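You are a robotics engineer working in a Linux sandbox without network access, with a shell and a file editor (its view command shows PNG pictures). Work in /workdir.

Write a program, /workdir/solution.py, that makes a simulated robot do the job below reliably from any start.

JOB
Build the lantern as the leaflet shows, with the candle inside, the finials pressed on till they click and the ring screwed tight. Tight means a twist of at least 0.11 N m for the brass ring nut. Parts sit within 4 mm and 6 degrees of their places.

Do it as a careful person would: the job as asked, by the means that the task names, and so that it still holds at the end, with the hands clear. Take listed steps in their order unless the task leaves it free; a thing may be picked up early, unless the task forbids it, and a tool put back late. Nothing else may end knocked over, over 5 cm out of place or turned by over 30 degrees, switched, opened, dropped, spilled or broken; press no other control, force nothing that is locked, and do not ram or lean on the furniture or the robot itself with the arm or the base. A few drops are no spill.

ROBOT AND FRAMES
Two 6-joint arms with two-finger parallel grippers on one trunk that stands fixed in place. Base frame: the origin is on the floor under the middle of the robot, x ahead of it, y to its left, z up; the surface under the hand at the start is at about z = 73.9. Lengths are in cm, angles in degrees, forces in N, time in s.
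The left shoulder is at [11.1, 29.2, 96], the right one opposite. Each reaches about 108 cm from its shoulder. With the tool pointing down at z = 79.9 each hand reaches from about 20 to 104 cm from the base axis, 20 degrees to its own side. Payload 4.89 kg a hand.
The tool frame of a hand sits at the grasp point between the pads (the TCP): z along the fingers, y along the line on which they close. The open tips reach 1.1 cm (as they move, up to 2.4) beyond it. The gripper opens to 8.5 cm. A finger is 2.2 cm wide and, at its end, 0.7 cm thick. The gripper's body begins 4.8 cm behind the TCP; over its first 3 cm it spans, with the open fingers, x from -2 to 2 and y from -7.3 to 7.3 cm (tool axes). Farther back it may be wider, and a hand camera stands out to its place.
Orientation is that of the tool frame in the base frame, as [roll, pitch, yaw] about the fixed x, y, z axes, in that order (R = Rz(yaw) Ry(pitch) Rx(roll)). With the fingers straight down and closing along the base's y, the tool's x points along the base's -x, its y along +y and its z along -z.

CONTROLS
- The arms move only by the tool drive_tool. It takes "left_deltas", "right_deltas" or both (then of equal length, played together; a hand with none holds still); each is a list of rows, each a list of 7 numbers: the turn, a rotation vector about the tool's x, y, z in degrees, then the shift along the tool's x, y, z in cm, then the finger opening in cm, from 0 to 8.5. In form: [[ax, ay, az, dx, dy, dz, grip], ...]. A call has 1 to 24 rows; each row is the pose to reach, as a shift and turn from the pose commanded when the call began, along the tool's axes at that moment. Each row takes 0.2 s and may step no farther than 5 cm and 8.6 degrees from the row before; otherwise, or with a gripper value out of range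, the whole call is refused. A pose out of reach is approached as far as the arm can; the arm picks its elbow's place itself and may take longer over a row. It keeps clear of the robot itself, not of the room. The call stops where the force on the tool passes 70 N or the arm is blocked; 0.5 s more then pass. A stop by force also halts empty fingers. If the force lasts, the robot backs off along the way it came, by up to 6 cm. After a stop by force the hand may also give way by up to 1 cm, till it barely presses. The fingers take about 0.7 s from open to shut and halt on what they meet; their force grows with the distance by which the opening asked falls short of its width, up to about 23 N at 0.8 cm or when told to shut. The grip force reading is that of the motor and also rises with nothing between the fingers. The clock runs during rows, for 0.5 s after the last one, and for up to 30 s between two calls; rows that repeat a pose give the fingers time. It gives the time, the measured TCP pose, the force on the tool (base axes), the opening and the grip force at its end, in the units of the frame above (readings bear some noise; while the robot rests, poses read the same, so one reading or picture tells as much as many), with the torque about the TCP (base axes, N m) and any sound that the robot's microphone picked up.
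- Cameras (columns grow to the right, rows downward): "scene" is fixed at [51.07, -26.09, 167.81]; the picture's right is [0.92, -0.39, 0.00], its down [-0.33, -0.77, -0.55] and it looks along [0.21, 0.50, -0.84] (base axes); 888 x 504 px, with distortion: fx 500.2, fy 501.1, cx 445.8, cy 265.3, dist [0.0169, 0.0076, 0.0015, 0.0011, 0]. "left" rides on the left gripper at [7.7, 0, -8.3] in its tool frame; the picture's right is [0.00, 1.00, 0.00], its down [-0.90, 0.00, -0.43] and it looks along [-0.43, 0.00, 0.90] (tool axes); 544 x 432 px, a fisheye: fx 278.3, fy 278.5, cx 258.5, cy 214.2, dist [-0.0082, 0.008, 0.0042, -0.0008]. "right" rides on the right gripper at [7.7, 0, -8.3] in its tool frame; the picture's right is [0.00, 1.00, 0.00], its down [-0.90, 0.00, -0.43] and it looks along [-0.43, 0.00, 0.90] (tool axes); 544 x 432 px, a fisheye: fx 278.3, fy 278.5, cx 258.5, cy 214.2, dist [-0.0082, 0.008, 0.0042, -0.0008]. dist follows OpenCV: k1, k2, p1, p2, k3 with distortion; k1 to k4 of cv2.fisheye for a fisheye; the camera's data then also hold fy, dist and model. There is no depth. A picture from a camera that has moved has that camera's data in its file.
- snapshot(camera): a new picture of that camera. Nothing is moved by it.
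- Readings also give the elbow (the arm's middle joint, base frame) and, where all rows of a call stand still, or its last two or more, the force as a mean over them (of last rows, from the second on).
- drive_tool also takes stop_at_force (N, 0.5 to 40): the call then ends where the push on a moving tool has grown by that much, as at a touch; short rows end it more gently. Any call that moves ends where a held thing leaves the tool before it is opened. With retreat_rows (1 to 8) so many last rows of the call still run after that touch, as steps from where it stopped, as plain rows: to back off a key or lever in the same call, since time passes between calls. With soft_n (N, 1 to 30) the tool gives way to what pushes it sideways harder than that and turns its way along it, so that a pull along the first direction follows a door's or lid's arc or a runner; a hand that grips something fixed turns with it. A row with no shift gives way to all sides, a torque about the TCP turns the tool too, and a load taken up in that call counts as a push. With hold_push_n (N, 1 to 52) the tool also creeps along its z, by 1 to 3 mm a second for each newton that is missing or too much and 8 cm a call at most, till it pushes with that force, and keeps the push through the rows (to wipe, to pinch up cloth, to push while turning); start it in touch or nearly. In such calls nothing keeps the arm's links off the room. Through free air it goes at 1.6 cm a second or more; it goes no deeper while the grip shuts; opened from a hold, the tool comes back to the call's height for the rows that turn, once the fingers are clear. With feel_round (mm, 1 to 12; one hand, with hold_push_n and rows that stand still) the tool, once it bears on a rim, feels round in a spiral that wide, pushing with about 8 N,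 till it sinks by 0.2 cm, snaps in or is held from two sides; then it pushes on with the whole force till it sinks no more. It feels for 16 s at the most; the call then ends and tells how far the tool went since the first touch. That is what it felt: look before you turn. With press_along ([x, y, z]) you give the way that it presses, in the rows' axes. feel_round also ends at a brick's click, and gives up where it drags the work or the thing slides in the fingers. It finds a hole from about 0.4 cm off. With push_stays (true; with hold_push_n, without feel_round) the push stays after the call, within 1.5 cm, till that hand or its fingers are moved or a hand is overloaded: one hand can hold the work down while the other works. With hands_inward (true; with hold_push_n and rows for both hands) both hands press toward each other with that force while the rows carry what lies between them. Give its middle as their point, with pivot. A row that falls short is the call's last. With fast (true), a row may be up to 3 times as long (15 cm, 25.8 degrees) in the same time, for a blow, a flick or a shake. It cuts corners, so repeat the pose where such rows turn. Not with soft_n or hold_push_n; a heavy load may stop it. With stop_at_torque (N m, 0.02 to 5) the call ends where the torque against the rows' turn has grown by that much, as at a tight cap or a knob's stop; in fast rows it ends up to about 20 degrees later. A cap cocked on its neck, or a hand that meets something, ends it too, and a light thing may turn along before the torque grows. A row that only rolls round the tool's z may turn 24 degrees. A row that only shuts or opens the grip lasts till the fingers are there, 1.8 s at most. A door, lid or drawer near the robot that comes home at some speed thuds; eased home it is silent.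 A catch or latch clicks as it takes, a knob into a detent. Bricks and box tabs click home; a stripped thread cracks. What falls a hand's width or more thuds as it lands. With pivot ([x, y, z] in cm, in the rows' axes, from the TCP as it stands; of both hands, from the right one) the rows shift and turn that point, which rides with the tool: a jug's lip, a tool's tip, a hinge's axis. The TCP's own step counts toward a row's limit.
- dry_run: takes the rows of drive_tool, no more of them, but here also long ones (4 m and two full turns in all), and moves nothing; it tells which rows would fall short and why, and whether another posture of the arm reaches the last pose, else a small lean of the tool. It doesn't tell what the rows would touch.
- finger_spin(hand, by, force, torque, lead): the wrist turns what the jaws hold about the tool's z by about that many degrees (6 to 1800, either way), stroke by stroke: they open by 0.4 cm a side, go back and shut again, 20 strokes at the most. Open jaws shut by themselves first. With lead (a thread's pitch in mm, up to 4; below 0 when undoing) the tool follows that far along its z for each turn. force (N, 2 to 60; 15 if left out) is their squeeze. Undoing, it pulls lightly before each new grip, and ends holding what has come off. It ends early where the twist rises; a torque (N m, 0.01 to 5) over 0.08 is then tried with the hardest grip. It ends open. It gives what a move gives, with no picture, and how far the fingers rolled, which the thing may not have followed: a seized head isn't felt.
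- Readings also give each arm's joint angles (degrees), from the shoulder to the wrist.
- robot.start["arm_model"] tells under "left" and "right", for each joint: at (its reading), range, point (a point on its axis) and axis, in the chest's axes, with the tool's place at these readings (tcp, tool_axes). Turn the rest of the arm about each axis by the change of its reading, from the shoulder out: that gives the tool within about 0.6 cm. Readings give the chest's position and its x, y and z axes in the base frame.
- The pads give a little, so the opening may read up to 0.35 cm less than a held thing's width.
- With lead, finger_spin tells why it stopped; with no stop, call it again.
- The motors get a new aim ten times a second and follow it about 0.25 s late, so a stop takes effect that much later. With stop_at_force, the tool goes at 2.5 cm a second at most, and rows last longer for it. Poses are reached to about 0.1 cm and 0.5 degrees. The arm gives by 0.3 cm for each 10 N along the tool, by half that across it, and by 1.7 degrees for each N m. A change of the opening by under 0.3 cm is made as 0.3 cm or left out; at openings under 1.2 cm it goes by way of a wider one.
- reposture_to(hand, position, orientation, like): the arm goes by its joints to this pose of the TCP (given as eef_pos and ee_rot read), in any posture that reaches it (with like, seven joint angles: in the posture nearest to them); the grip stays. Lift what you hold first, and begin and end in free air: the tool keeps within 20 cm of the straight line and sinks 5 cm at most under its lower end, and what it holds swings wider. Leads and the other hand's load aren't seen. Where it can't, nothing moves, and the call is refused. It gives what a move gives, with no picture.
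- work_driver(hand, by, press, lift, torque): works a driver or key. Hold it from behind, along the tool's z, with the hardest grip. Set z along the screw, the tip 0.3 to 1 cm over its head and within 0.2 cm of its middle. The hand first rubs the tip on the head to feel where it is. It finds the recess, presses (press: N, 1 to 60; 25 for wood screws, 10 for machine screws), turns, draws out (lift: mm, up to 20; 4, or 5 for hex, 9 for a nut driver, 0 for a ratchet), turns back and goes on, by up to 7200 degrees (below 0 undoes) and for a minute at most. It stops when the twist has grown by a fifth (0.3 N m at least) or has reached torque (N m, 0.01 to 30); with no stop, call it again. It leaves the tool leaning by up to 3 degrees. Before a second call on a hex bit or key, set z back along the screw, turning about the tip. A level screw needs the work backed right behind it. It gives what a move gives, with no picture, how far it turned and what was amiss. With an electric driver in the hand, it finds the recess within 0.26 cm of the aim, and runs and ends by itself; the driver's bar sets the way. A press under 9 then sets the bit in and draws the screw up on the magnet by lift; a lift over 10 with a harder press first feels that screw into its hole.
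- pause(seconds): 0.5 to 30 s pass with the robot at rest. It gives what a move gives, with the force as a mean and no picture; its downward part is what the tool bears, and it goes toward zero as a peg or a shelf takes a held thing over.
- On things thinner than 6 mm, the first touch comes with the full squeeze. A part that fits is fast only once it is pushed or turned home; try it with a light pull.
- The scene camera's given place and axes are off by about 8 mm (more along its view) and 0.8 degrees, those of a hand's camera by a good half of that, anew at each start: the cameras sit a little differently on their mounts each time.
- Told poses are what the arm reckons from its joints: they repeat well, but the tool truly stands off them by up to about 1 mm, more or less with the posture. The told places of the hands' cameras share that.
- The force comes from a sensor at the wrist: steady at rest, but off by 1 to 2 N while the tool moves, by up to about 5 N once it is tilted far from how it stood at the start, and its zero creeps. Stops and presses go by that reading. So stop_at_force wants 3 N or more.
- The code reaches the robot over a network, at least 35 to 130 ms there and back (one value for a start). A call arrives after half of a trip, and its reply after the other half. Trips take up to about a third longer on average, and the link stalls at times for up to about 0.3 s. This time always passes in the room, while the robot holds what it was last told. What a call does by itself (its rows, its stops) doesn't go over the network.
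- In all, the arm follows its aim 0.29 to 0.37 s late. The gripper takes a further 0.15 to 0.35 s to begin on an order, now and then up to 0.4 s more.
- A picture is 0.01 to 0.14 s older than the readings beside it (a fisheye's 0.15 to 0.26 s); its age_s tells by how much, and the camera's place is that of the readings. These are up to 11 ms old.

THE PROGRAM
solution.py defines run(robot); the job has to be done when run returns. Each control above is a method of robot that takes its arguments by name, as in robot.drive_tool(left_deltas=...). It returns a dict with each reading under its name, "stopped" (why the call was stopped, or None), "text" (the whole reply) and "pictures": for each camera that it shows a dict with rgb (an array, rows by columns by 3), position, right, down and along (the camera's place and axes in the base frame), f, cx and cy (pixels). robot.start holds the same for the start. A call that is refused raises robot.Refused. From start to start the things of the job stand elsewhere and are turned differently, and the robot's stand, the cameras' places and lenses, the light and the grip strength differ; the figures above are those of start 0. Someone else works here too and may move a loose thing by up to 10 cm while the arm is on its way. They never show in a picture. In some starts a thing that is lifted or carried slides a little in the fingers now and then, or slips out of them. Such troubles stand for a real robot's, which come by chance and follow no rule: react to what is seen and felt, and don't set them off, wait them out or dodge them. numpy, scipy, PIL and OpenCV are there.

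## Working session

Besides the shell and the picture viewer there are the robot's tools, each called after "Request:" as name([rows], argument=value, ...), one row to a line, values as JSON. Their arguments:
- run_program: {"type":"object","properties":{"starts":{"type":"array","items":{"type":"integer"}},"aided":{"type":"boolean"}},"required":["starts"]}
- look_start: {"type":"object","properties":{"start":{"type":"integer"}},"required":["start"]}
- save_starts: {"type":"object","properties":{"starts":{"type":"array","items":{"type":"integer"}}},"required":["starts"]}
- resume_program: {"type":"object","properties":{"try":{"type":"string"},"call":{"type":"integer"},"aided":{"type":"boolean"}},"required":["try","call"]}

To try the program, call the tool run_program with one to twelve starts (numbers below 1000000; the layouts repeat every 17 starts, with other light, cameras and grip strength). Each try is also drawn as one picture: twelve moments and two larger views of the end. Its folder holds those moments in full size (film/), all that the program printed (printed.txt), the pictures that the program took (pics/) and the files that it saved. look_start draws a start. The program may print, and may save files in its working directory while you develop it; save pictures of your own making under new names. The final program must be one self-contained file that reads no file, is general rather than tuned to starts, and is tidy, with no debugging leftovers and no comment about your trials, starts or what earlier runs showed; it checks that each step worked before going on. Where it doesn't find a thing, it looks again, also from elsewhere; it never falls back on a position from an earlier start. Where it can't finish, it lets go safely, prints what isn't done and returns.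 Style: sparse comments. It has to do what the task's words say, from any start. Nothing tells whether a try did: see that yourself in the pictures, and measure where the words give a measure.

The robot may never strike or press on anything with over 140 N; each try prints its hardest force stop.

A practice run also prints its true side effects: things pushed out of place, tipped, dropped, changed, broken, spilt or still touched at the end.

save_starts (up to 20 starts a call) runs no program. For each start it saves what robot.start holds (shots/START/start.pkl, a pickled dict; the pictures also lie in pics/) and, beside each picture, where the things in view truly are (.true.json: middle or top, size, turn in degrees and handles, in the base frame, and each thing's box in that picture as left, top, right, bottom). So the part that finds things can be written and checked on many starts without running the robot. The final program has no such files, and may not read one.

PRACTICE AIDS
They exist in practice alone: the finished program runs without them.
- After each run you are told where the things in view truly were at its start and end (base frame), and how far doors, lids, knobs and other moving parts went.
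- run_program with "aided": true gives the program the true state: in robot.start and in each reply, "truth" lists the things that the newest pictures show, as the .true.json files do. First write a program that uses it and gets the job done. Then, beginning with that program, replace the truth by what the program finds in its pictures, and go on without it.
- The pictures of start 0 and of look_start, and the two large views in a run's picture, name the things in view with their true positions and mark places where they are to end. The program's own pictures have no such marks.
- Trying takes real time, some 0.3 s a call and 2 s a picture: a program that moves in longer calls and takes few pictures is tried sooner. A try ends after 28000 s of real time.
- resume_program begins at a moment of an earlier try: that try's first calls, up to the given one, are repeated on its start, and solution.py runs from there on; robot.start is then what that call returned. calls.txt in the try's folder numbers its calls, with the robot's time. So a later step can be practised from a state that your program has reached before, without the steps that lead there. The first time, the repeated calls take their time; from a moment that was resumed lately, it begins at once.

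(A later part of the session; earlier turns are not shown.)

```bash
cd /workdir && wc -l src/*.py && cat src/i_build.py
```

```text
  241 src/a_geometry.py
  142 src/b_arm.py
   89 src/c_parts.py
  239 src/d_vision.py
  196 src/e_chart.py
   94 src/f_plan.py
  245 src/g_moves.py
  224 src/h_scout.py
  279 src/i_build.py
 1749 total


# ---------------------------------------------------------------- building

BEARERS = {PANEL: POST, FRAME: POST, FINIAL: FRAME, ROOF: FRAME, RING: ROOF}
PECKS = [radius * np.array([np.cos(a), np.sin(a)]) for radius, count in ((0, 2), (0.13, 4), (0.26, 8))
         for a in (np.arange(count) / count + 0.25) * 2 * np.pi]
TIGHT = 0.19


class Builder(Scout):
    def __init__(self, robot):
        super().__init__(robot)
        self.origin = self.grasp = None
        self.fastened = []

    def check_place(self, view, part):
        """Measures a loose part from close by."""
        others = self.bench.near(part.centre, 15, part)
        if part.kind in RACKS.values() and part.pose[2, 2] > 0.8:
            play = Play([part], [0.3, 0.3, 0, 0.5, 0.5, 4], part.pose)
        else:
            play = sliding(part)
            fit([view], [part], [play], others, (10, 8, 5, 4), rough=True)
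        merit, = fit([view], [part], [play], others, (5, 4, 3, 2))
        if merit < 0.3 or Spot([view], part.centre, others).shows_gone(part):
            raise Lost(f"the {part.kind.name} is not where it was")

    def check_grip(self, view, hand):
        """Measures how the part sits in the fingers, where it may have slid."""
        move, tool = self.load[hand], self.tool(hand)
        part, downs = move.part, -np.array([self.grasp[2, :3], tool[2, :3]])
        part.pose = tool @ inv(move.grip)
        others = self.bench.near(part.centre, 10, part)
        edges = Edges(view, part, others)

        def merit(slide):
            part.pose = tool @ shift(*slide @ downs) @ inv(move.grip)
            return support([edges]) - 0.1 * abs(slide).sum()

        steps = np.arange(-0.3, 1.3, 0.1)
        slide = max(np.array(list(itertools.product(steps, steps if angle(*downs) > 20 else [0]))), key=merit)
        part.pose = tool @ shift(*slide @ downs) @ inv(move.grip)
        spread = [0.1, 0.06, 0.1] + ([5, 5, 5] if part.kind is FINIAL else [0.5, 1.5, 0.5])
        if fit([view], [part], [Play([part], spread, tool @ shift(z=1.8))], others, (6, 4, 3, 2))[0] < 0.25:
            raise Failed(f"the {part.kind.name} sits askew in the fingers")
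        self.load[hand] = move._replace(grip=inv(part.pose) @ tool)

    def check_seat(self, view, seat):
        """Measures the lantern or rack and, by the parts that bear it, a seat in it."""
        group = min(self.bench.groups(), key=lambda group: group[0].distance(seat.pose[:3, 3]))
        others = self.bench.near(seat.centre, 20)
        if max(fit([view], group, [Play(group + [seat], [0.5, 0.5, 0.05, 0, 0, 3])], others, (8, 5, 3, 2))) < 0.55:
            raise Lost(f"the {group[0].kind.name} is not where it was")
        bearers = [part for part in group if part.kind is BEARERS.get(seat.kind) and norm((part.centre - seat.centre)[:2]) < 7]
        if bearers:
            fit([view], bearers, [Play(bearers + [seat], [0.07, 0.07, 0, 0, 0, 0.7])], others, (3, 2))

    def holds(self, hand):
        return hand in self.load and self.width(hand) > 0.3

    def rise(self, hand, height):
        """Goes straight up, gently at first, as far as the arm reaches."""
        poses = np.array([shift(z=z) @ self.tool(hand) for z in height * np.linspace(0, 1, 3 + int(height))[1:] ** 1.5])
        if len(poses := poses[np.isfinite(joints_for(hand, poses)[:, 0])]):
            self.drive(hand, poses)

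    def lower(self, hand, target, depth, step, force):
        """Goes down toward a depth under the target till something bears; tells how far above the target that is."""
        self.line(hand, shift(z=-depth) @ target, step, stop_at_force=force)
        return self.tool(hand)[2, 3] - target[2, 3]

    def let_go(self, hand, opening, height=HOVER):
        self.jaws(hand, opening)
        self.load.pop(hand, None)
        self.rise(hand, height)

    def pick(self, move):
        """Takes the part, unless it lies so differently that the move has to be planned anew."""
        hand, part, hold = move.hand, move.part, move.hold
        part.pose = part.pose @ move.twin
        self.grip[hand] = hold.opening
        for _ in range(4):
            planned = part.pose @ move.grip
            self.go(hand, shift(z=HOVER) @ planned)
            self.check_place(self.snap(hand), part)
            grasp = part.pose @ move.grip
            distance, swing = gap(planned, grasp)
            if distance < 0.5 and swing < 5:
                break
            q = joints_for(hand, np.array([grasp, shift(z=HOVER) @ grasp]))
            if Space(hand, self.bench.table, self.bench.clutter(part)).room(q, hold.boxes).min() < 0:
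                return False
        self.line(hand, shift(z=HOVER - 1) @ grasp)
        self.line(hand, grasp, 0.5, rest=1, stop_at_force=6)
        if gap(self.tool(hand), grasp)[0] > 0.3 or abs(self.jaws(hand, 0) - hold.width) > 0.2 + min(hold.width / 6, 0.35):
            self.let_go(hand, hold.opening)
            raise Failed(f"the fingers missed the {part.kind.name}")
        self.load[hand], self.origin, self.grasp = move, part.pose, grasp
        self.rise(hand, HOVER)
        return True

    def put(self, move):
        hand, part, kind = move.hand, move.part, move.part.kind
        if move.seats and kind is RING:
            move = move._replace(goal=wound_back(hand, move.goal @ move.grip) @ inv(move.grip))
        self.go(hand, shift(z=kind.fit + 2.5 if move.seats else HOVER) @ move.goal @ move.grip)
        if not self.holds(hand):
            raise Dropped(f"the {kind.name} slipped out of the fingers")
        if move.seats:
            self.insert(move, kind.fit - kind.proud)
            part.pose = shift(z=-kind.proud) @ part.pose
            if kind is RING:
                self.screw(hand, part)
        elif any(gap(slot, move.goal)[0] < 1 for slot in self.bench.free_slots(kind, part)):
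            self.insert(move, 2.0 if kind is PANEL else kind.fit)
        else:
            drop = STANDING_DROP * (kind is RING and move.goal[2, 3] > self.bench.table.height + 1 and move.goal[2, 2] > 0.9)
            self.line(hand, shift(z=HOVER - 1.5) @ move.goal @ move.grip)
            self.lower(hand, move.goal @ move.grip, drop + 0.3, 0.3, 4)
            part.pose = shift(z=-drop) @ move.goal
        self.let_go(hand, move.hold.opening, 7)
        if move.seats:
            self.confirm(hand, part)

    def insert(self, move, entry):
        """Lowers the held part into a seat, trying around it where the part catches."""
        hand, kind = move.hand, move.part.kind
        seat, overshoot = Thing(kind, move.goal), 0.3 * (kind is not FINIAL)
        for offset in PECKS:
            view = self.snap(hand)
            self.check_grip(view, hand)
            self.check_seat(view, seat)
            target = seat.pose @ shift(*offset) @ self.load[hand].grip
            self.line(hand, shift(z=entry + 0.9) @ target, 1.0, rest=1)
            short = self.lower(hand, target, min(overshoot, 2.3 - entry), 0.22, 4)
            for force in (7, 12):
                if 0.3 < short < entry - 0.45:
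                    short = self.lower(hand, target, overshoot, 0.5, force)
            if short < np.clip(entry - 0.45, 0.3, 1.3):
                move.part.pose = seat.pose @ shift(*offset)
                return
            self.rise(hand, max(entry + 1.5 - short, 1))
        raise Failed(f"the {kind.name} does not go in")

    def confirm(self, hand, part):
        """Sees that the part has stayed in its seat."""
        views, others = [self.snap(hand)], self.bench.near(part.centre, 10, part)
        if not seated(views, part, others):
            views = self.circle(part.centre, 26, 3, upright=35)
            if not seated(views, part, others):
                raise Lost(f"the {part.kind.name} has not stayed in its seat")
        self.bench.built.append(part)

    def screw(self, hand, ring):
        """Runs the held ring down its stud in half turns, pressing so that the lantern stays put."""
        start = self.tool(hand)

        def rolled():
            return (turn_of(inv(start) @ self.tool(hand))[2] + 20) % 360 - 20

        def roll(degrees, step, **options):
            steps = np.linspace(0, degrees, 2 + int(abs(degrees) / step))
            self.drive(hand, self.tool(hand) @ turns(2, np.r_[steps[1] / 3, steps[1:]]), **options)
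            return self.read(hand, "torque")[2]

        for _ in range(40):
            slack = self.read(hand, "torque")[2]
            nearly_down = start[2, 3] - self.tool(hand)[2, 3] > RING.proud - 0.2
            while rolled() < 175:
                twist = roll(180 - rolled(), 5 if nearly_down else 12, hold_push_n=8, stop_at_torque=0.12)
                for _ in range(12):
                    if twist - slack > 0.06:
                        twist = roll(2, 1, rest=2, hold_push_n=12)
                    if twist - slack > TIGHT:
                        ring.pose = ring.pose @ turn(z=-rolled())
                        self.fastened.append(ring)
                        return
            regrip = placed(start, self.tool(hand)[:3, 3] * UP + start[:3, 3] * [1, 1, 0])
            self.jaws(hand, 5.0)
            roll(-rolled(), 22)
            self.line(hand, regrip)
            if abs(self.jaws(hand, 0) - self.load[hand].hold.width) > 0.3:
                raise Lost("the ring has come off its stud")
        raise Failed("the ring does not get tight")

    def press(self, finial):
        """Pushes a finial home with the end of a finger."""
        poses = aimed(leanings((0, 8, 16), 30, 15), [0, 0.35, fingertip(0)], apply(finial.pose, [0, 0, 2.7]))
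        options = []
        for hand in HANDS:
            q, above = joints_for(hand, poses), joints_for(hand, shift(z=3) @ poses)
            cost = effort(above, self.joints(hand)) + strain(above) + angle(poses[:, :3, 2], -UP) + 3 * (hand in self.parked)
            best = Space(hand, self.bench.table, self.bench.clutter(finial)).best(q, cost, fingers(0, 0).boxes)
            options += [(cost[k], hand, k) for k in itertools.islice(best, 1)]
        if not options:
            raise Failed("a finial can't be reached from above")
        _, hand, best = min(options)
        self.grip[hand], self.heard, aim = 0, "", Thing(FINIAL, poses[best])
        self.go(hand, shift(z=3) @ aim.pose)
        self.check_seat(self.snap(hand), aim)
        self.line(hand, shift(z=1.5) @ aim.pose)
        if self.lower(hand, aim.pose, 0.4, 0.2, 5) < 0.75:
            for force in (15, 26, 38, 50):
                if "snap" not in self.heard:
                    self.drive(hand, [self.tool(hand)], rest=5, hold_push_n=force)
        self.rise(hand, 3)
        if "snap" not in self.heard:
            raise Failed("a finial did not click")
        self.fastened.append(finial)

    def transfer(self, move):
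        """Carries out a move; after a mishap it frees the hand and looks at what has changed."""
        hand, bench = move.hand, self.bench
        if np.isinf(move.cost):
            raise Failed(f"no grip reaches the {move.part.kind.name}")
        try:
            if self.pick(move):
                self.put(move)
        except Failed as trouble:
            print(f"Setback: {trouble}.")
            if not isinstance(trouble, (Lost, Dropped)):
                bench.shunned.append(move)
            place = self.tool(hand)[:3, 3]
            if self.holds(hand):
                with contextlib.suppress(Dropped):
                    self.put_back(hand)
            if hand in self.load:
                place = self.tool(hand)[:3, 3]
                self.let_go(hand, move.hold.opening, 8)
            views = self.circle(np.r_[place[:2], bench.table.height + 2], 36, 4, upright=24)
            if move.part is not bench.base:
                bench.things.remove(move.part)
            track(bench, views)
            self.search(views, [move.part.kind])

    def put_back(self, hand):
        move = self.load[hand]
        self.rise(hand, 3)
        grip = move.grip if self.bench.free_slots(move.part.kind) else inv(self.origin) @ self.grasp
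        self.put(move._replace(goal=self.origin, grip=grip, seats=False))

    def build(self):
        self.survey()
        bench = self.bench
        site = bench.best_site()
        for _ in range(20):
            if move := bench.next_clearing(site):
                self.transfer(move)
        for kind in STEPS:
            for _ in range(10 + 5 * len(kind.seats)):
                if bench.seats(kind):
                    self.transfer(bench.next_move(kind))
            if kind is FINIAL:
                for finial in bench.all(FINIAL):
                    if finial not in self.fastened:
                        self.press(finial)
        self.park(*HANDS)


def seated(views, part, others):
    probe = Thing(part.kind, part.pose)
    merit, = fit(views, [probe], [Play([probe], [0.15, 0.15, 0.15, 1, 1, 3])], others, (5, 3, 2))
    distance, swing = gap(probe.pose, part.pose)
    return merit > 0.4 and distance < 0.45 and swing < 8


def wound_back(hand, tool):
    """The tool rolled back so far that the wrist has more than a half turn ahead."""
    rolls = tool @ turns(2, np.arange(0.0, 360, 5))
    q = joints_for(hand, rolls)[:, 5]
    return rolls[np.nanargmin(abs(q * np.sign(np.nanmedian(np.diff(q))) + 110))]


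def run(robot):
    try:
        Builder(robot).build()
    except Failed as trouble:
        print(f"The lantern is not finished: {trouble}.")
```

```bash
cd /workdir && cat src/a_geometry.py src/b_arm.py src/c_parts.py
```

```text
"""Builds the keyhole lantern. Lengths are in cm, angles in degrees, poses are 4x4 matrices."""
import collections
import contextlib
import functools
import itertools

import cv2
import numpy as np
from scipy import ndimage
from scipy.sparse.csgraph import dijkstra
from scipy.spatial import ConvexHull
from scipy.spatial.transform import Rotation

HANDS = ("left", "right")
UP = np.array([0.0, 0.0, 1.0])
DOWN = np.diag([-1.0, 1.0, -1.0, 1.0])


class Failed(Exception):
    """A step did not work."""


# ---------------------------------------------------------------- geometry

def norm(v):
    return np.linalg.norm(v, axis=-1)


def unit(v):
    v = np.asarray(v, float)
    return v / np.maximum(norm(v), 1e-9)[..., None]


def shift(x=0.0, y=0.0, z=0.0):
    T = np.eye(4)
    T[:3, 3] = x, y, z
    return T


def turn(x=0.0, y=0.0, z=0.0):
    T = np.eye(4)
    T[:3, :3] = cv2.Rodrigues(np.radians([x, y, z]))[0]
    return T


def turns(axis, degrees):
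    """A stack of turns about x, y or z."""
    a, i, j = np.radians(degrees), (axis + 1) % 3, (axis + 2) % 3
    T = np.tile(np.eye(4), np.shape(a) + (1, 1))
    T[..., i, i], T[..., i, j], T[..., j, i], T[..., j, j] = np.cos(a), -np.sin(a), np.sin(a), np.cos(a)
    return T


def turn_of(T):
    return Rotation.from_matrix(T[:3, :3]).as_rotvec(degrees=True)


def inv(T):
    out = np.eye(4)
    out[:3, :3] = T[:3, :3].T
    out[:3, 3] = -T[:3, 3] @ T[:3, :3]
    return out


def apply(T, points):
    return np.asarray(points, float) @ T[:3, :3].T + T[:3, 3]


def placed(T, position):
    out = T.copy()
    out[:3, 3] = position
    return out


def bearing(v):
    return np.degrees(np.arctan2(v[1], v[0]))


def angle(a, b):
    return np.degrees(np.arccos(np.clip((unit(a) * unit(b)).sum(-1), -1, 1)))


def wrap(a, period=360.0):
    return (a + period / 2) % period - period / 2


def gap(A, B):
    """Distance and angle between two poses."""
    cosine = ((A[..., :3, :3] * B[..., :3, :3]).sum((-1, -2)) - 1) / 2
    return norm(A[..., :3, 3] - B[..., :3, 3]), np.degrees(np.arccos(np.clip(cosine, -1, 1)))


def between(A, B, step, swing):
    """Poses on the straight way from A (left out) to B."""
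    move, spin = B[:3, 3] - A[:3, 3], turn_of(inv(A) @ B)
    n = int(np.ceil(max(norm(move) / step, norm(spin) / swing, 1)))
    return [placed(A @ turn(*spin * k / n), A[:3, 3] + move * k / n) for k in range(1, n + 1)]


def block(x, y, z):
    """Corners of a box; each side is a (low, high) pair or a half width."""
    return np.array(list(itertools.product(*[s if np.ndim(s) else (-s, s) for s in (x, y, z)])), float)


def lathe(*profile, sides=32):
    a = np.arange(sides) * 2 * np.pi / sides
    return np.vstack([np.c_[r * np.cos(a), r * np.sin(a), np.full(sides, z)] for r, z in profile])


def slab(outline, half):
    """A plate in the x-z plane from the right half of its outline."""
    return np.array([(s * x, y, z) for x, z in outline for s in (-1, 1) for y in (-half, half)], float)


class Boxes:
    """Boxes, each with a rounded padding; poses may be stacked in front."""

    def __init__(self, poses, halves, pads):
        self.poses, self.halves, self.pads = poses, halves, pads

    @staticmethod
    def around(clouds, pad=0.0):
        low, high = np.array([c.min(0) for c in clouds]), np.array([c.max(0) for c in clouds])
        return Boxes(np.array([shift(*c) for c in (low + high) / 2]), (high - low) / 2, np.zeros(len(low)) + pad)

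    def at(self, T, pad=0.0):
        return Boxes(T[..., None, :, :] @ self.poses, self.halves, self.pads + pad)

    def __add__(self, other):
        return Boxes(np.concatenate([self.poses, other.poses], axis=-3),
                     np.vstack([self.halves, other.halves]), np.r_[self.pads, other.pads])

    def clearance(self, fixed, far=3.0):
        """For each entry of the stack, the room left to the fixed boxes."""
        axes, out = fixed.poses[:, :3, :3], np.full(len(self.poses), far)
        local = self.poses[..., :3, 3] @ np.hstack(axes) - np.einsum("mi,mij->mj", fixed.poses[:, :3, 3], axes).ravel()
        outside = np.maximum(abs(local.reshape(*local.shape[:2], len(axes), 3)) - fixed.halves, 0)
        bound = (norm(self.halves) + self.pads)[:, None] + fixed.pads + far
        n, i, j = np.nonzero(np.einsum("...i,...i", outside, outside) < bound ** 2)
        room = separation(self.poses[n, i], self.halves[i], fixed.poses[j], fixed.halves[j])
        np.minimum.at(out, n, room - self.pads[i] - fixed.pads[j])
        return out


def separation(A, a, B, b):
    """A close lower bound on the distances between pairs of boxes."""
    axes = A[:, :3, :3].transpose(0, 2, 1) @ B[:, :3, :3]
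    centre = near = np.einsum("ni,nij->nj", A[:, :3, 3] - B[:, :3, 3], B[:, :3, :3])
    for _ in range(3):
        inside = np.clip(np.einsum("nij,nj->ni", axes, np.clip(near, -b, b) - centre), -a, a)
        near = centre + np.einsum("ni,nij->nj", inside, axes)
    ways = [axes, axes * 0 + np.eye(3), (near - np.clip(near, -b, b))[:, None]] + [np.cross(axes, e) for e in np.eye(3)]
    ways = unit(np.concatenate(ways, axis=1) + 1e-7)
    spans = (abs(ways) * b[..., None, :]).sum(-1) + (abs(ways @ axes.transpose(0, 2, 1)) * a[..., None, :]).sum(-1)
    return (abs(np.einsum("nki,ni->nk", ways, centre)) - spans).max(1)


class Convex:
    def __init__(self, corners):
        self.hull = ConvexHull(corners)
        self.corners = self.hull.points[self.hull.vertices]
        first = np.unique(self.hull.equations.round(4) + 0.0, axis=0, return_index=True)[1]
        self.normals, self.offsets = self.hull.equations[first, :3], self.hull.equations[first, 3]
        self.low, self.high = self.corners.min(0), self.corners.max(0)
        self.centre, self.radius = (self.low + self.high) / 2, norm(self.high - self.low) / 2

    def distance(self, points):
        return (points @ self.normals.T + self.offsets).max(-1)

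    def crossing(self, eye, rays):
        """The stretch (0 to 1) of each ray that lies inside."""
        rate = rays @ self.normals.T + 1e-12
        t = -(self.normals @ eye + self.offsets) / rate
        return np.where(rate < 0, t, 0).max(1, initial=0), np.where(rate > 0, t, 1).min(1, initial=1)

    def edges(self):
        hull = self.hull
        for i, (face, others) in enumerate(zip(hull.simplices, hull.neighbors)):
            for k, j in enumerate(others):
                m, n = hull.equations[i, :3], hull.equations[j, :3]
                if i < j and m @ n < 0.99999:
                    yield hull.points[face[k - 1]], hull.points[face[k - 2]], m, n


class Shape:
    """Convex solids less convex cuts."""

    def __init__(self, solids, cuts=()):
        self.solids, self.cuts = [Convex(c) for c in solids], [Convex(c) for c in cuts]
        self.corners = np.vstack([s.corners for s in self.solids])
        low, high = self.corners.min(0), self.corners.max(0)
        self.centre, self.radius = (low + high) / 2, norm(high - low) / 2
        self.boxes = Boxes.around([s.corners for s in self.solids] if len(solids) < 12 else [self.corners])

    def distance(self, points):
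        d = np.min([s.distance(points) for s in self.solids], axis=0)
        return np.max([d] + [-c.distance(points) for c in self.cuts], axis=0)

    def hides(self, eye, points):
        rays = points - eye
        length, hidden = norm(rays), np.zeros(len(points), bool)

        def passing(body):
            along = np.clip(rays @ (body.centre - eye) / length ** 2, 0, 1)
            return norm(eye + rays * along[:, None] - body.centre) < body.radius

        for solid in self.solids if passing(self).any() else ():
            near = np.flatnonzero(~hidden & passing(solid))
            if len(near):
                enter, leave = solid.crossing(eye, rays[near])
                inside = leave - enter
                for cut in self.cuts:
                    a, b = cut.crossing(eye, rays[near])
                    inside -= np.maximum(np.minimum(b, leave) - np.maximum(a, enter), 0)
                hidden[near] = inside * length[near] > 0.04
        return hidden

    def edge_samples(self):
        rows = []
        for piece in self.solids + self.cuts:
            for a, b, m, n in piece.edges():
                length = norm(b - a)
                count = int(np.ceil(length / np.clip(length / 12, 0.15, 0.4)))
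                rows += [(a + (b - a) * (k + 0.5) / count, (b - a) / count, m, n) for k in range(count)]
        points, steps, m, n = map(np.array, zip(*rows))
        a = (np.arange(36)[:, None, None] + 0.37) * np.pi / 18
        around = points + 0.02 * (np.cos(a) * m + np.sin(a) * np.cross(unit(steps), m))
        filled = np.mean([self.distance(ring) < 0 for ring in around], axis=0)
        sharp = (m * n).sum(1) < 0.82
        keep = (filled > 0.1) & (filled < 0.9) & np.where(sharp, abs(filled - 0.5) > 0.09, filled < 0.55)
        return points[keep], steps[keep], m[keep], n[keep], sharp[keep]

    def outline(self, eye):
        """Points and steps along the creases and contours that show from the eye, the solid to their right."""
        points, steps, m, n, sharp = self.edge_samples
        rays = points - eye
        use = np.flatnonzero(sharp | ((rays * m).sum(1) * (rays * n).sum(1) < 0))
        use = use[~self.hides(eye, points[use])]
        sense = np.where((np.cross(steps[use], rays[use]) * (m + n)[use]).sum(1) > 0, 1, -1)
        return points[use], steps[use] * sense[:, None]


# ---------------------------------------------------------------- the robot's build

MIRROR = {"left": np.diag([1.0, -1.0, 1.0, 1.0]), "right": np.eye(4)}
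SHOULDER = np.array([6.0, -42.0, 96.0])
UPPER_ARM, FOREARM, WRIST, WRIST_OFFSET, HAND_LENGTH = 42.5, 39.2, 10.0, 13.4, 24.2
JOINT_LOW = np.array([-100, -50, 14, -55, 17, -171])
JOINT_HIGH = np.array([100, 108, 124, 255, 163, 171])
WIDE_OPEN = 8.5
LINKS = (Boxes.around([block(0, (13.8, 13.8), (8, UPPER_ARM))], 6.5),
         Boxes.around([block(0, (-0.5, 15.5), 0), block(0, (0.7, 0.7), (0, FOREARM))], (7.0, 5.5)),
         Boxes.around([block(1.3, (-3, 6), 1.3), block(1.3, (12.1, 14.7), 3.3)], 4.0))
HAND_BODY = (Boxes.around([block(1.3, 1.3, (-28, -11)), block((-5.6, -3), 1.7, (-12.2, -8.3)),
                           block((3, 7.5), 0.6, (-12.6, -9.8))], (3.7, 0.5, 0.5))
             + Boxes.around([block(1.35, 1.35, 1.35)], 0.6).at(shift(8.07, 0, -10.03) @ turn(y=-25.5)))


def joints_for(hand, poses):
    """Joint angles for a stack of tool poses; nan where the arm can't take the pose."""
    T = MIRROR[hand] @ poses @ MIRROR[hand]
    wrist = T[..., :3, 3] - HAND_LENGTH * T[..., :3, 2] - SHOULDER
    with np.errstate(invalid="ignore"):
        out = np.sqrt(norm(wrist[..., :2]) ** 2 - WRIST_OFFSET ** 2)
        pan = np.arctan2(wrist[..., 1], wrist[..., 0]) - np.arctan2(WRIST_OFFSET, out)
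        M = turns(2, -np.degrees(pan)) @ T @ DOWN
        pitch, sway = np.arctan2(M[..., 0, 2], M[..., 2, 2]), np.arcsin(M[..., 1, 2])
        out, high = out - WRIST * np.cos(pitch), wrist[..., 2] + WRIST * np.sin(pitch)
        elbow = np.arccos((out ** 2 + high ** 2 - UPPER_ARM ** 2 - FOREARM ** 2) / (2 * UPPER_ARM * FOREARM))
    lift = np.arctan2(out, high) - np.arctan2(FOREARM * np.sin(elbow), UPPER_ARM + FOREARM * np.cos(elbow))
    q = np.degrees(np.stack([pan, lift, elbow, lift + elbow - pitch, np.pi / 2 + sway,
                             -np.arctan2(M[..., 1, 0], M[..., 1, 1])], axis=-1))
    return np.where(((q >= JOINT_LOW) & (q <= JOINT_HIGH)).all(-1, keepdims=True), q, np.nan)


def link_frames(hand, q):
    """Upper arm, forearm, wrist (as of a right arm, mirrored for the left) and tool."""
    upper = shift(*SHOULDER) @ turns(2, q[..., 0]) @ turns(1, q[..., 1])
    fore = upper @ shift(z=UPPER_ARM) @ turns(1, q[..., 2])
    wrist = fore @ shift(z=FOREARM) @ turns(1, 90 - q[..., 3])
    tool = (wrist @ (shift(0, WRIST_OFFSET, WRIST) @ turn(y=-90)) @ turns(0, 90 - q[..., 4]) @ turns(2, -q[..., 5])
            @ (DOWN @ shift(z=HAND_LENGTH) @ MIRROR[hand]))
    return [MIRROR[hand] @ frame for frame in (upper, fore, wrist, tool)]


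def tool_at(hand, q):
    return link_frames(hand, q)[3]


def fingertip(opening):
    """How far the fingers reach beyond the TCP."""
    return np.interp(opening, (2.5, 3.8, 5.0, 7.0, 8.5), (2.4, 2.3, 2.13, 1.68, 1.1))


@functools.cache
def fingers(width, opening):
    """The room that the fingers take between two openings."""
    solids = [block(2.0, 3.8, (-9.3, -4.8))]
    for half, thick, back, front in ((1.1, 0.7, 0.6, 0.0), (1.1, 1.3, 3.9, 0.6), (1.4, 3.1, 5.3, 3.8)):
        swept = np.vstack([block(half, (w / 2, w / 2 + thick), (fingertip(w) - back, fingertip(w) - front))
                           for w in (width, opening)])
        solids += [swept, swept * [1, -1, 1]]
    knuckle = np.vstack([block(2.0, (1.0, 6.7 + opening / 10), (-9.3, -5.0))]
                        + [block(2.0, (w / 2 + 0.2, w / 2 + 3.3), (-5.0, fingertip(w) - 4.3)) for w in (width, opening)])
    return Shape(solids + [knuckle, knuckle * [1, -1, 1]])


def arm_boxes(hand, q):
    """The arm down to the hand's body, and the room between that body and its own forearm."""
    upper, fore, wrist, body = (boxes.at(frame) for boxes, frame in zip(LINKS + (HAND_BODY,), link_frames(hand, q)))
    room = np.min([separation(body.poses[:, k], body.halves[k], fore.poses[:, 1], fore.halves[1]) - body.pads[k]
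                   for k in (0, 3)], axis=0)
    return upper + fore + wrist + body, room - fore.pads[1]


class Dropped(Failed):
    """The held part left the fingers."""


class Arms:
    def __init__(self, robot):
        self.robot, self.reply = robot, robot.start
        self.grip = {hand: min(self.width(hand), WIDE_OPEN) for hand in HANDS}
        self.heard = ""

    def read(self, hand, name):
        return np.array(self.reply[f"{hand}_{name}"], float)

    def width(self, hand):
        return float(self.read(hand, "grip_width"))

    def joints(self, hand):
        return np.delete(self.read(hand, "joint angles"), 2)

    def tool(self, hand):
        roll, pitch, yaw = self.read(hand, "ee_rot")
        return shift(*self.read(hand, "eef_pos")) @ turn(z=yaw) @ turn(y=pitch) @ turn(x=roll)

    def drive(self, hand, poses, rest=0, **options):
        """Takes the tool through the poses; tells why it stopped early, if it did."""
        poses = list(poses) + [poses[-1]] * rest
        size = int(np.ceil(len(poses) / np.ceil(len(poses) / 23)))
        for first in range(0, len(poses), size):
            here, part = self.tool(hand), poses[first:first + size]
            steps = [inv(here) @ T for T in between(here, part[0], 4.9, 8.5) + part[1:]]
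            rows = [[*turn_of(T).tolist(), *T[:3, 3].tolist(), float(self.grip[hand])] for T in steps]
            try:
                self.reply = self.robot.drive_tool(**{f"{hand}_deltas": rows}, **options)
            except self.robot.Refused as refusal:
                raise Failed(f"a move was refused: {refusal}") from None
            self.heard += str(self.reply.get("heard", ""))
            stopped = self.reply["stopped"] or ""
            if "left the tool" in stopped:
                raise Dropped("a part slipped out of the fingers")
            if "blocked" in stopped or "limit" in stopped or any("out of reach" in key for key in self.reply):
                raise Failed(f"the {hand} arm did not get there: {stopped or 'out of reach'}")
            if stopped:
                return stopped
        return None

    def line(self, hand, goal, step=2.0, **options):
        return self.drive(hand, between(self.tool(hand), goal, step, 8.0), **options)

    def follow(self, hand, route, rest=0):
        """Goes by the joints from corner to corner of a route, easing at each."""
        poses = []
        for a, b in zip(route, route[1:]):
            share = np.linspace(0, 1, 61)
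            tools = tool_at(hand, a + share[:, None] * (b - a))
            length, swing = gap(tools[1:], tools[:-1])
            effort = np.r_[0, np.cumsum(np.maximum(length / 4.7, swing / 8.2))]
            if effort[-1] > 0.02:
                steps = np.cumsum([0.5] + [1] * int(effort[-1]) + [0.4, 0.1])
                share = np.interp(steps / steps[-1] * effort[-1], effort, share)
                poses += list(tool_at(hand, a + share[:, None] * (b - a)))
        if poses:
            self.drive(hand, poses, rest)

    def jaws(self, hand, opening):
        self.grip[hand] = opening
        self.drive(hand, [self.tool(hand)], rest=1)
        return self.width(hand)


# ---------------------------------------------------------------- the kit

QUARTERS = turns(2, np.arange(4) * 90.0)
HALVES = QUARTERS[::2]
ALL_ROUND = turns(2, np.arange(24) * 15.0)
AS_IS = QUARTERS[:1]


def four(corners):
    return [apply(T, corners) for T in QUARTERS]


def hoop(radius, wire, height, pieces=20):
    section = apply(shift(x=radius), lathe((wire, 0), sides=12))
    cuts = [apply(shift(z=height) @ turn(y=360 * k / pieces), section) for k in range(pieces + 1)]
    return [np.vstack(pair) for pair in zip(cuts, cuts[1:])]


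class Kind:
    """A sort of thing: its shape, the turns that leave it the same, how else it can lie and its seats on the base.

    It enters a seat from the height fit, and the hand brings it down to the height proud."""

    def __init__(self, name, colour, solids, cuts=(), twins=AS_IS, lying=(), seats=(), fit=0.0, proud=0.0):
        self.name, self.colour, self.shape = name, colour, Shape(solids, cuts)
        self.twins, self.seats, self.fit, self.proud = twins, list(seats), fit, proud
        self.rests = [shift(z=-apply(T, self.shape.corners)[:, 2].min()) @ T for T in (np.eye(4), *lying)]


BASE = Kind("base", "dark", [block(7.2, 7.2, (0, 1)), block(6.2, 6.2, (1, 2.4))],
            four(block(0.68, 0.68, (1, 2.4)) + [4.4, 4.4, 0]) + [lathe((2.04, 1), (2.04, 2.4))]
            + [apply(T @ shift(z=0.5) @ turn(z=90) @ turn(x=90), slab([(5, 7.2), (4.2, 6.5)], 0.5)) for T in HALVES],
            twins=QUARTERS)
CANDLE = Kind("candle", "white", [lathe((1.7, 0), (1.9, 0.2), (1.9, 3.8)),
                                  lathe((0.25, 3.8), (0.38, 4.4), (0.05, 5.6), sides=16)],
              twins=ALL_ROUND, lying=[turn(x=90)], seats=[shift(z=1.0)], fit=1.4)
POST = Kind("post", "dark", [np.vstack([block(0.45, 0.45, (0, 0.2)), block(0.6, 0.6, (0.2, 1.3))]),
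                             block(1.1, 1.1, (1.3, 12.5)), lathe((0.4, 12.5), (0.4, 14.25), (0.28, 14.4), sides=20)],
            [block((0.6, 1.1), 0.4, (1.3, 12.5)), block(0.4, (0.6, 1.1), (1.3, 12.5))],
            lying=turn(x=90) @ QUARTERS, seats=QUARTERS @ shift(-4.4, -4.4, 1.1), fit=1.3)
PANEL = Kind("panel", "pale", [slab([(3.5, 0), (3.7, 0.2), (3.7, 11)], 0.3)],
             [slab([(2.7, 11), (1.3, 9.8)], 0.3), slab([(1.45, 4.2), (1.75, 3.8), (1.3, 3.1), (0, 2.4)], 0.3),
              slab([(0, 7.9), (0.9, 7.5), (1.55, 6.8), (1.75, 5.8), (1.45, 4.2)], 0.3)],
             twins=HALVES, lying=[turn(x=90)], seats=QUARTERS @ shift(0, 4.4, 2.4), fit=11.2)
FRAME = Kind("top frame", "dark", [block(6, 6, (0, 1))],
             [block(2.93, 2.93, (0, 1))] + four(lathe((0.51, 0), (0.51, 1), sides=24) + [4.4, 4.4, 0]),
             twins=QUARTERS, seats=[shift(z=13.6)], fit=1.9)
FINIAL = Kind("finial", "pale", [lathe((0.8, 0), (0.9, 0.12), (1.05, 1.25), (0.68, 2.05), (0.08, 2.7))],
              [lathe((0.48, 0), (0.4, 1.0), sides=20)],
              twins=ALL_ROUND, lying=[turn(x=113.5), turn(x=82.4)], seats=QUARTERS @ shift(4.4, 4.4, 14.6), fit=0.9, proud=0.4)
ROOF = Kind("roof", "pale", [block(2.8, 2.8, (0, 0.7)),
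                             np.vstack([block(3.4, 3.4, (0.7, 1.2)), block(1.2, 1.2, (1.2, 3.6))]),
                             block(1.2, 1.2, (3.6, 5.1)), lathe((0.3, 5.1), (0.3, 6.1), sides=16)],
            twins=QUARTERS, lying=[turn(x=119.4)], seats=[shift(z=13.9)], fit=0.7)
RING = Kind("ring nut", "brass", [lathe((1.2, 0), (0.5, 1.8))] + hoop(1.4, 0.28, 2.9),
            twins=HALVES, lying=[turn(x=100.8)], seats=[shift(z=19.0)], fit=1.0, proud=0.87)
POST_RACK = Kind("post rack", "oak", [block(2.5, 11, (0, 1.8))], twins=HALVES,
                 seats=[shift(0, y, 0.5) for y in (-8.4, -2.8, 2.8, 8.4)])
PANEL_RACK = Kind("panel rack", "oak", [block(3, 9, (0, 2.6))], twins=HALVES,
                  seats=[shift(0, y, 0.6) for y in (-6.9, -2.3, 2.3, 6.9)])
LEAFLET = Kind("leaflet", "white", [apply(turn(y=29), block((0, 0.2), 21, (0, 29.7)))])
LEAFLET.shape.boxes = Boxes.around([block((0, 20), 21, (0, 30))], 0.7).at(turn(y=29))
# Logarithms of red over green and of green over blue, against the table's colour.
HUES = {"dark": (0.9, 0.65), "pale": (0.57, 1.0), "brass": (0.64, 1.35), "white": (0.34, 0.5)}
UNMIXING = {CANDLE: 0.5, FINIAL: 0.25, RING: 0.08}
RACKS = {POST_RACK: POST, PANEL_RACK: PANEL}
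STEPS = (CANDLE, POST, PANEL, FRAME, FINIAL, ROOF, RING)


class Thing:
    def __init__(self, kind, pose):
        self.kind, self.pose = kind, pose

    @property
    def centre(self):
        return apply(self.pose, self.kind.shape.centre)

    @property
    def boxes(self):
        return self.kind.shape.boxes.at(self.pose)

    def distance(self, points):
        return self.kind.shape.distance(apply(inv(self.pose), points))

    def hides(self, eye, points):
        back = inv(self.pose)
        return self.kind.shape.hides(apply(back, eye), apply(back, points))
```

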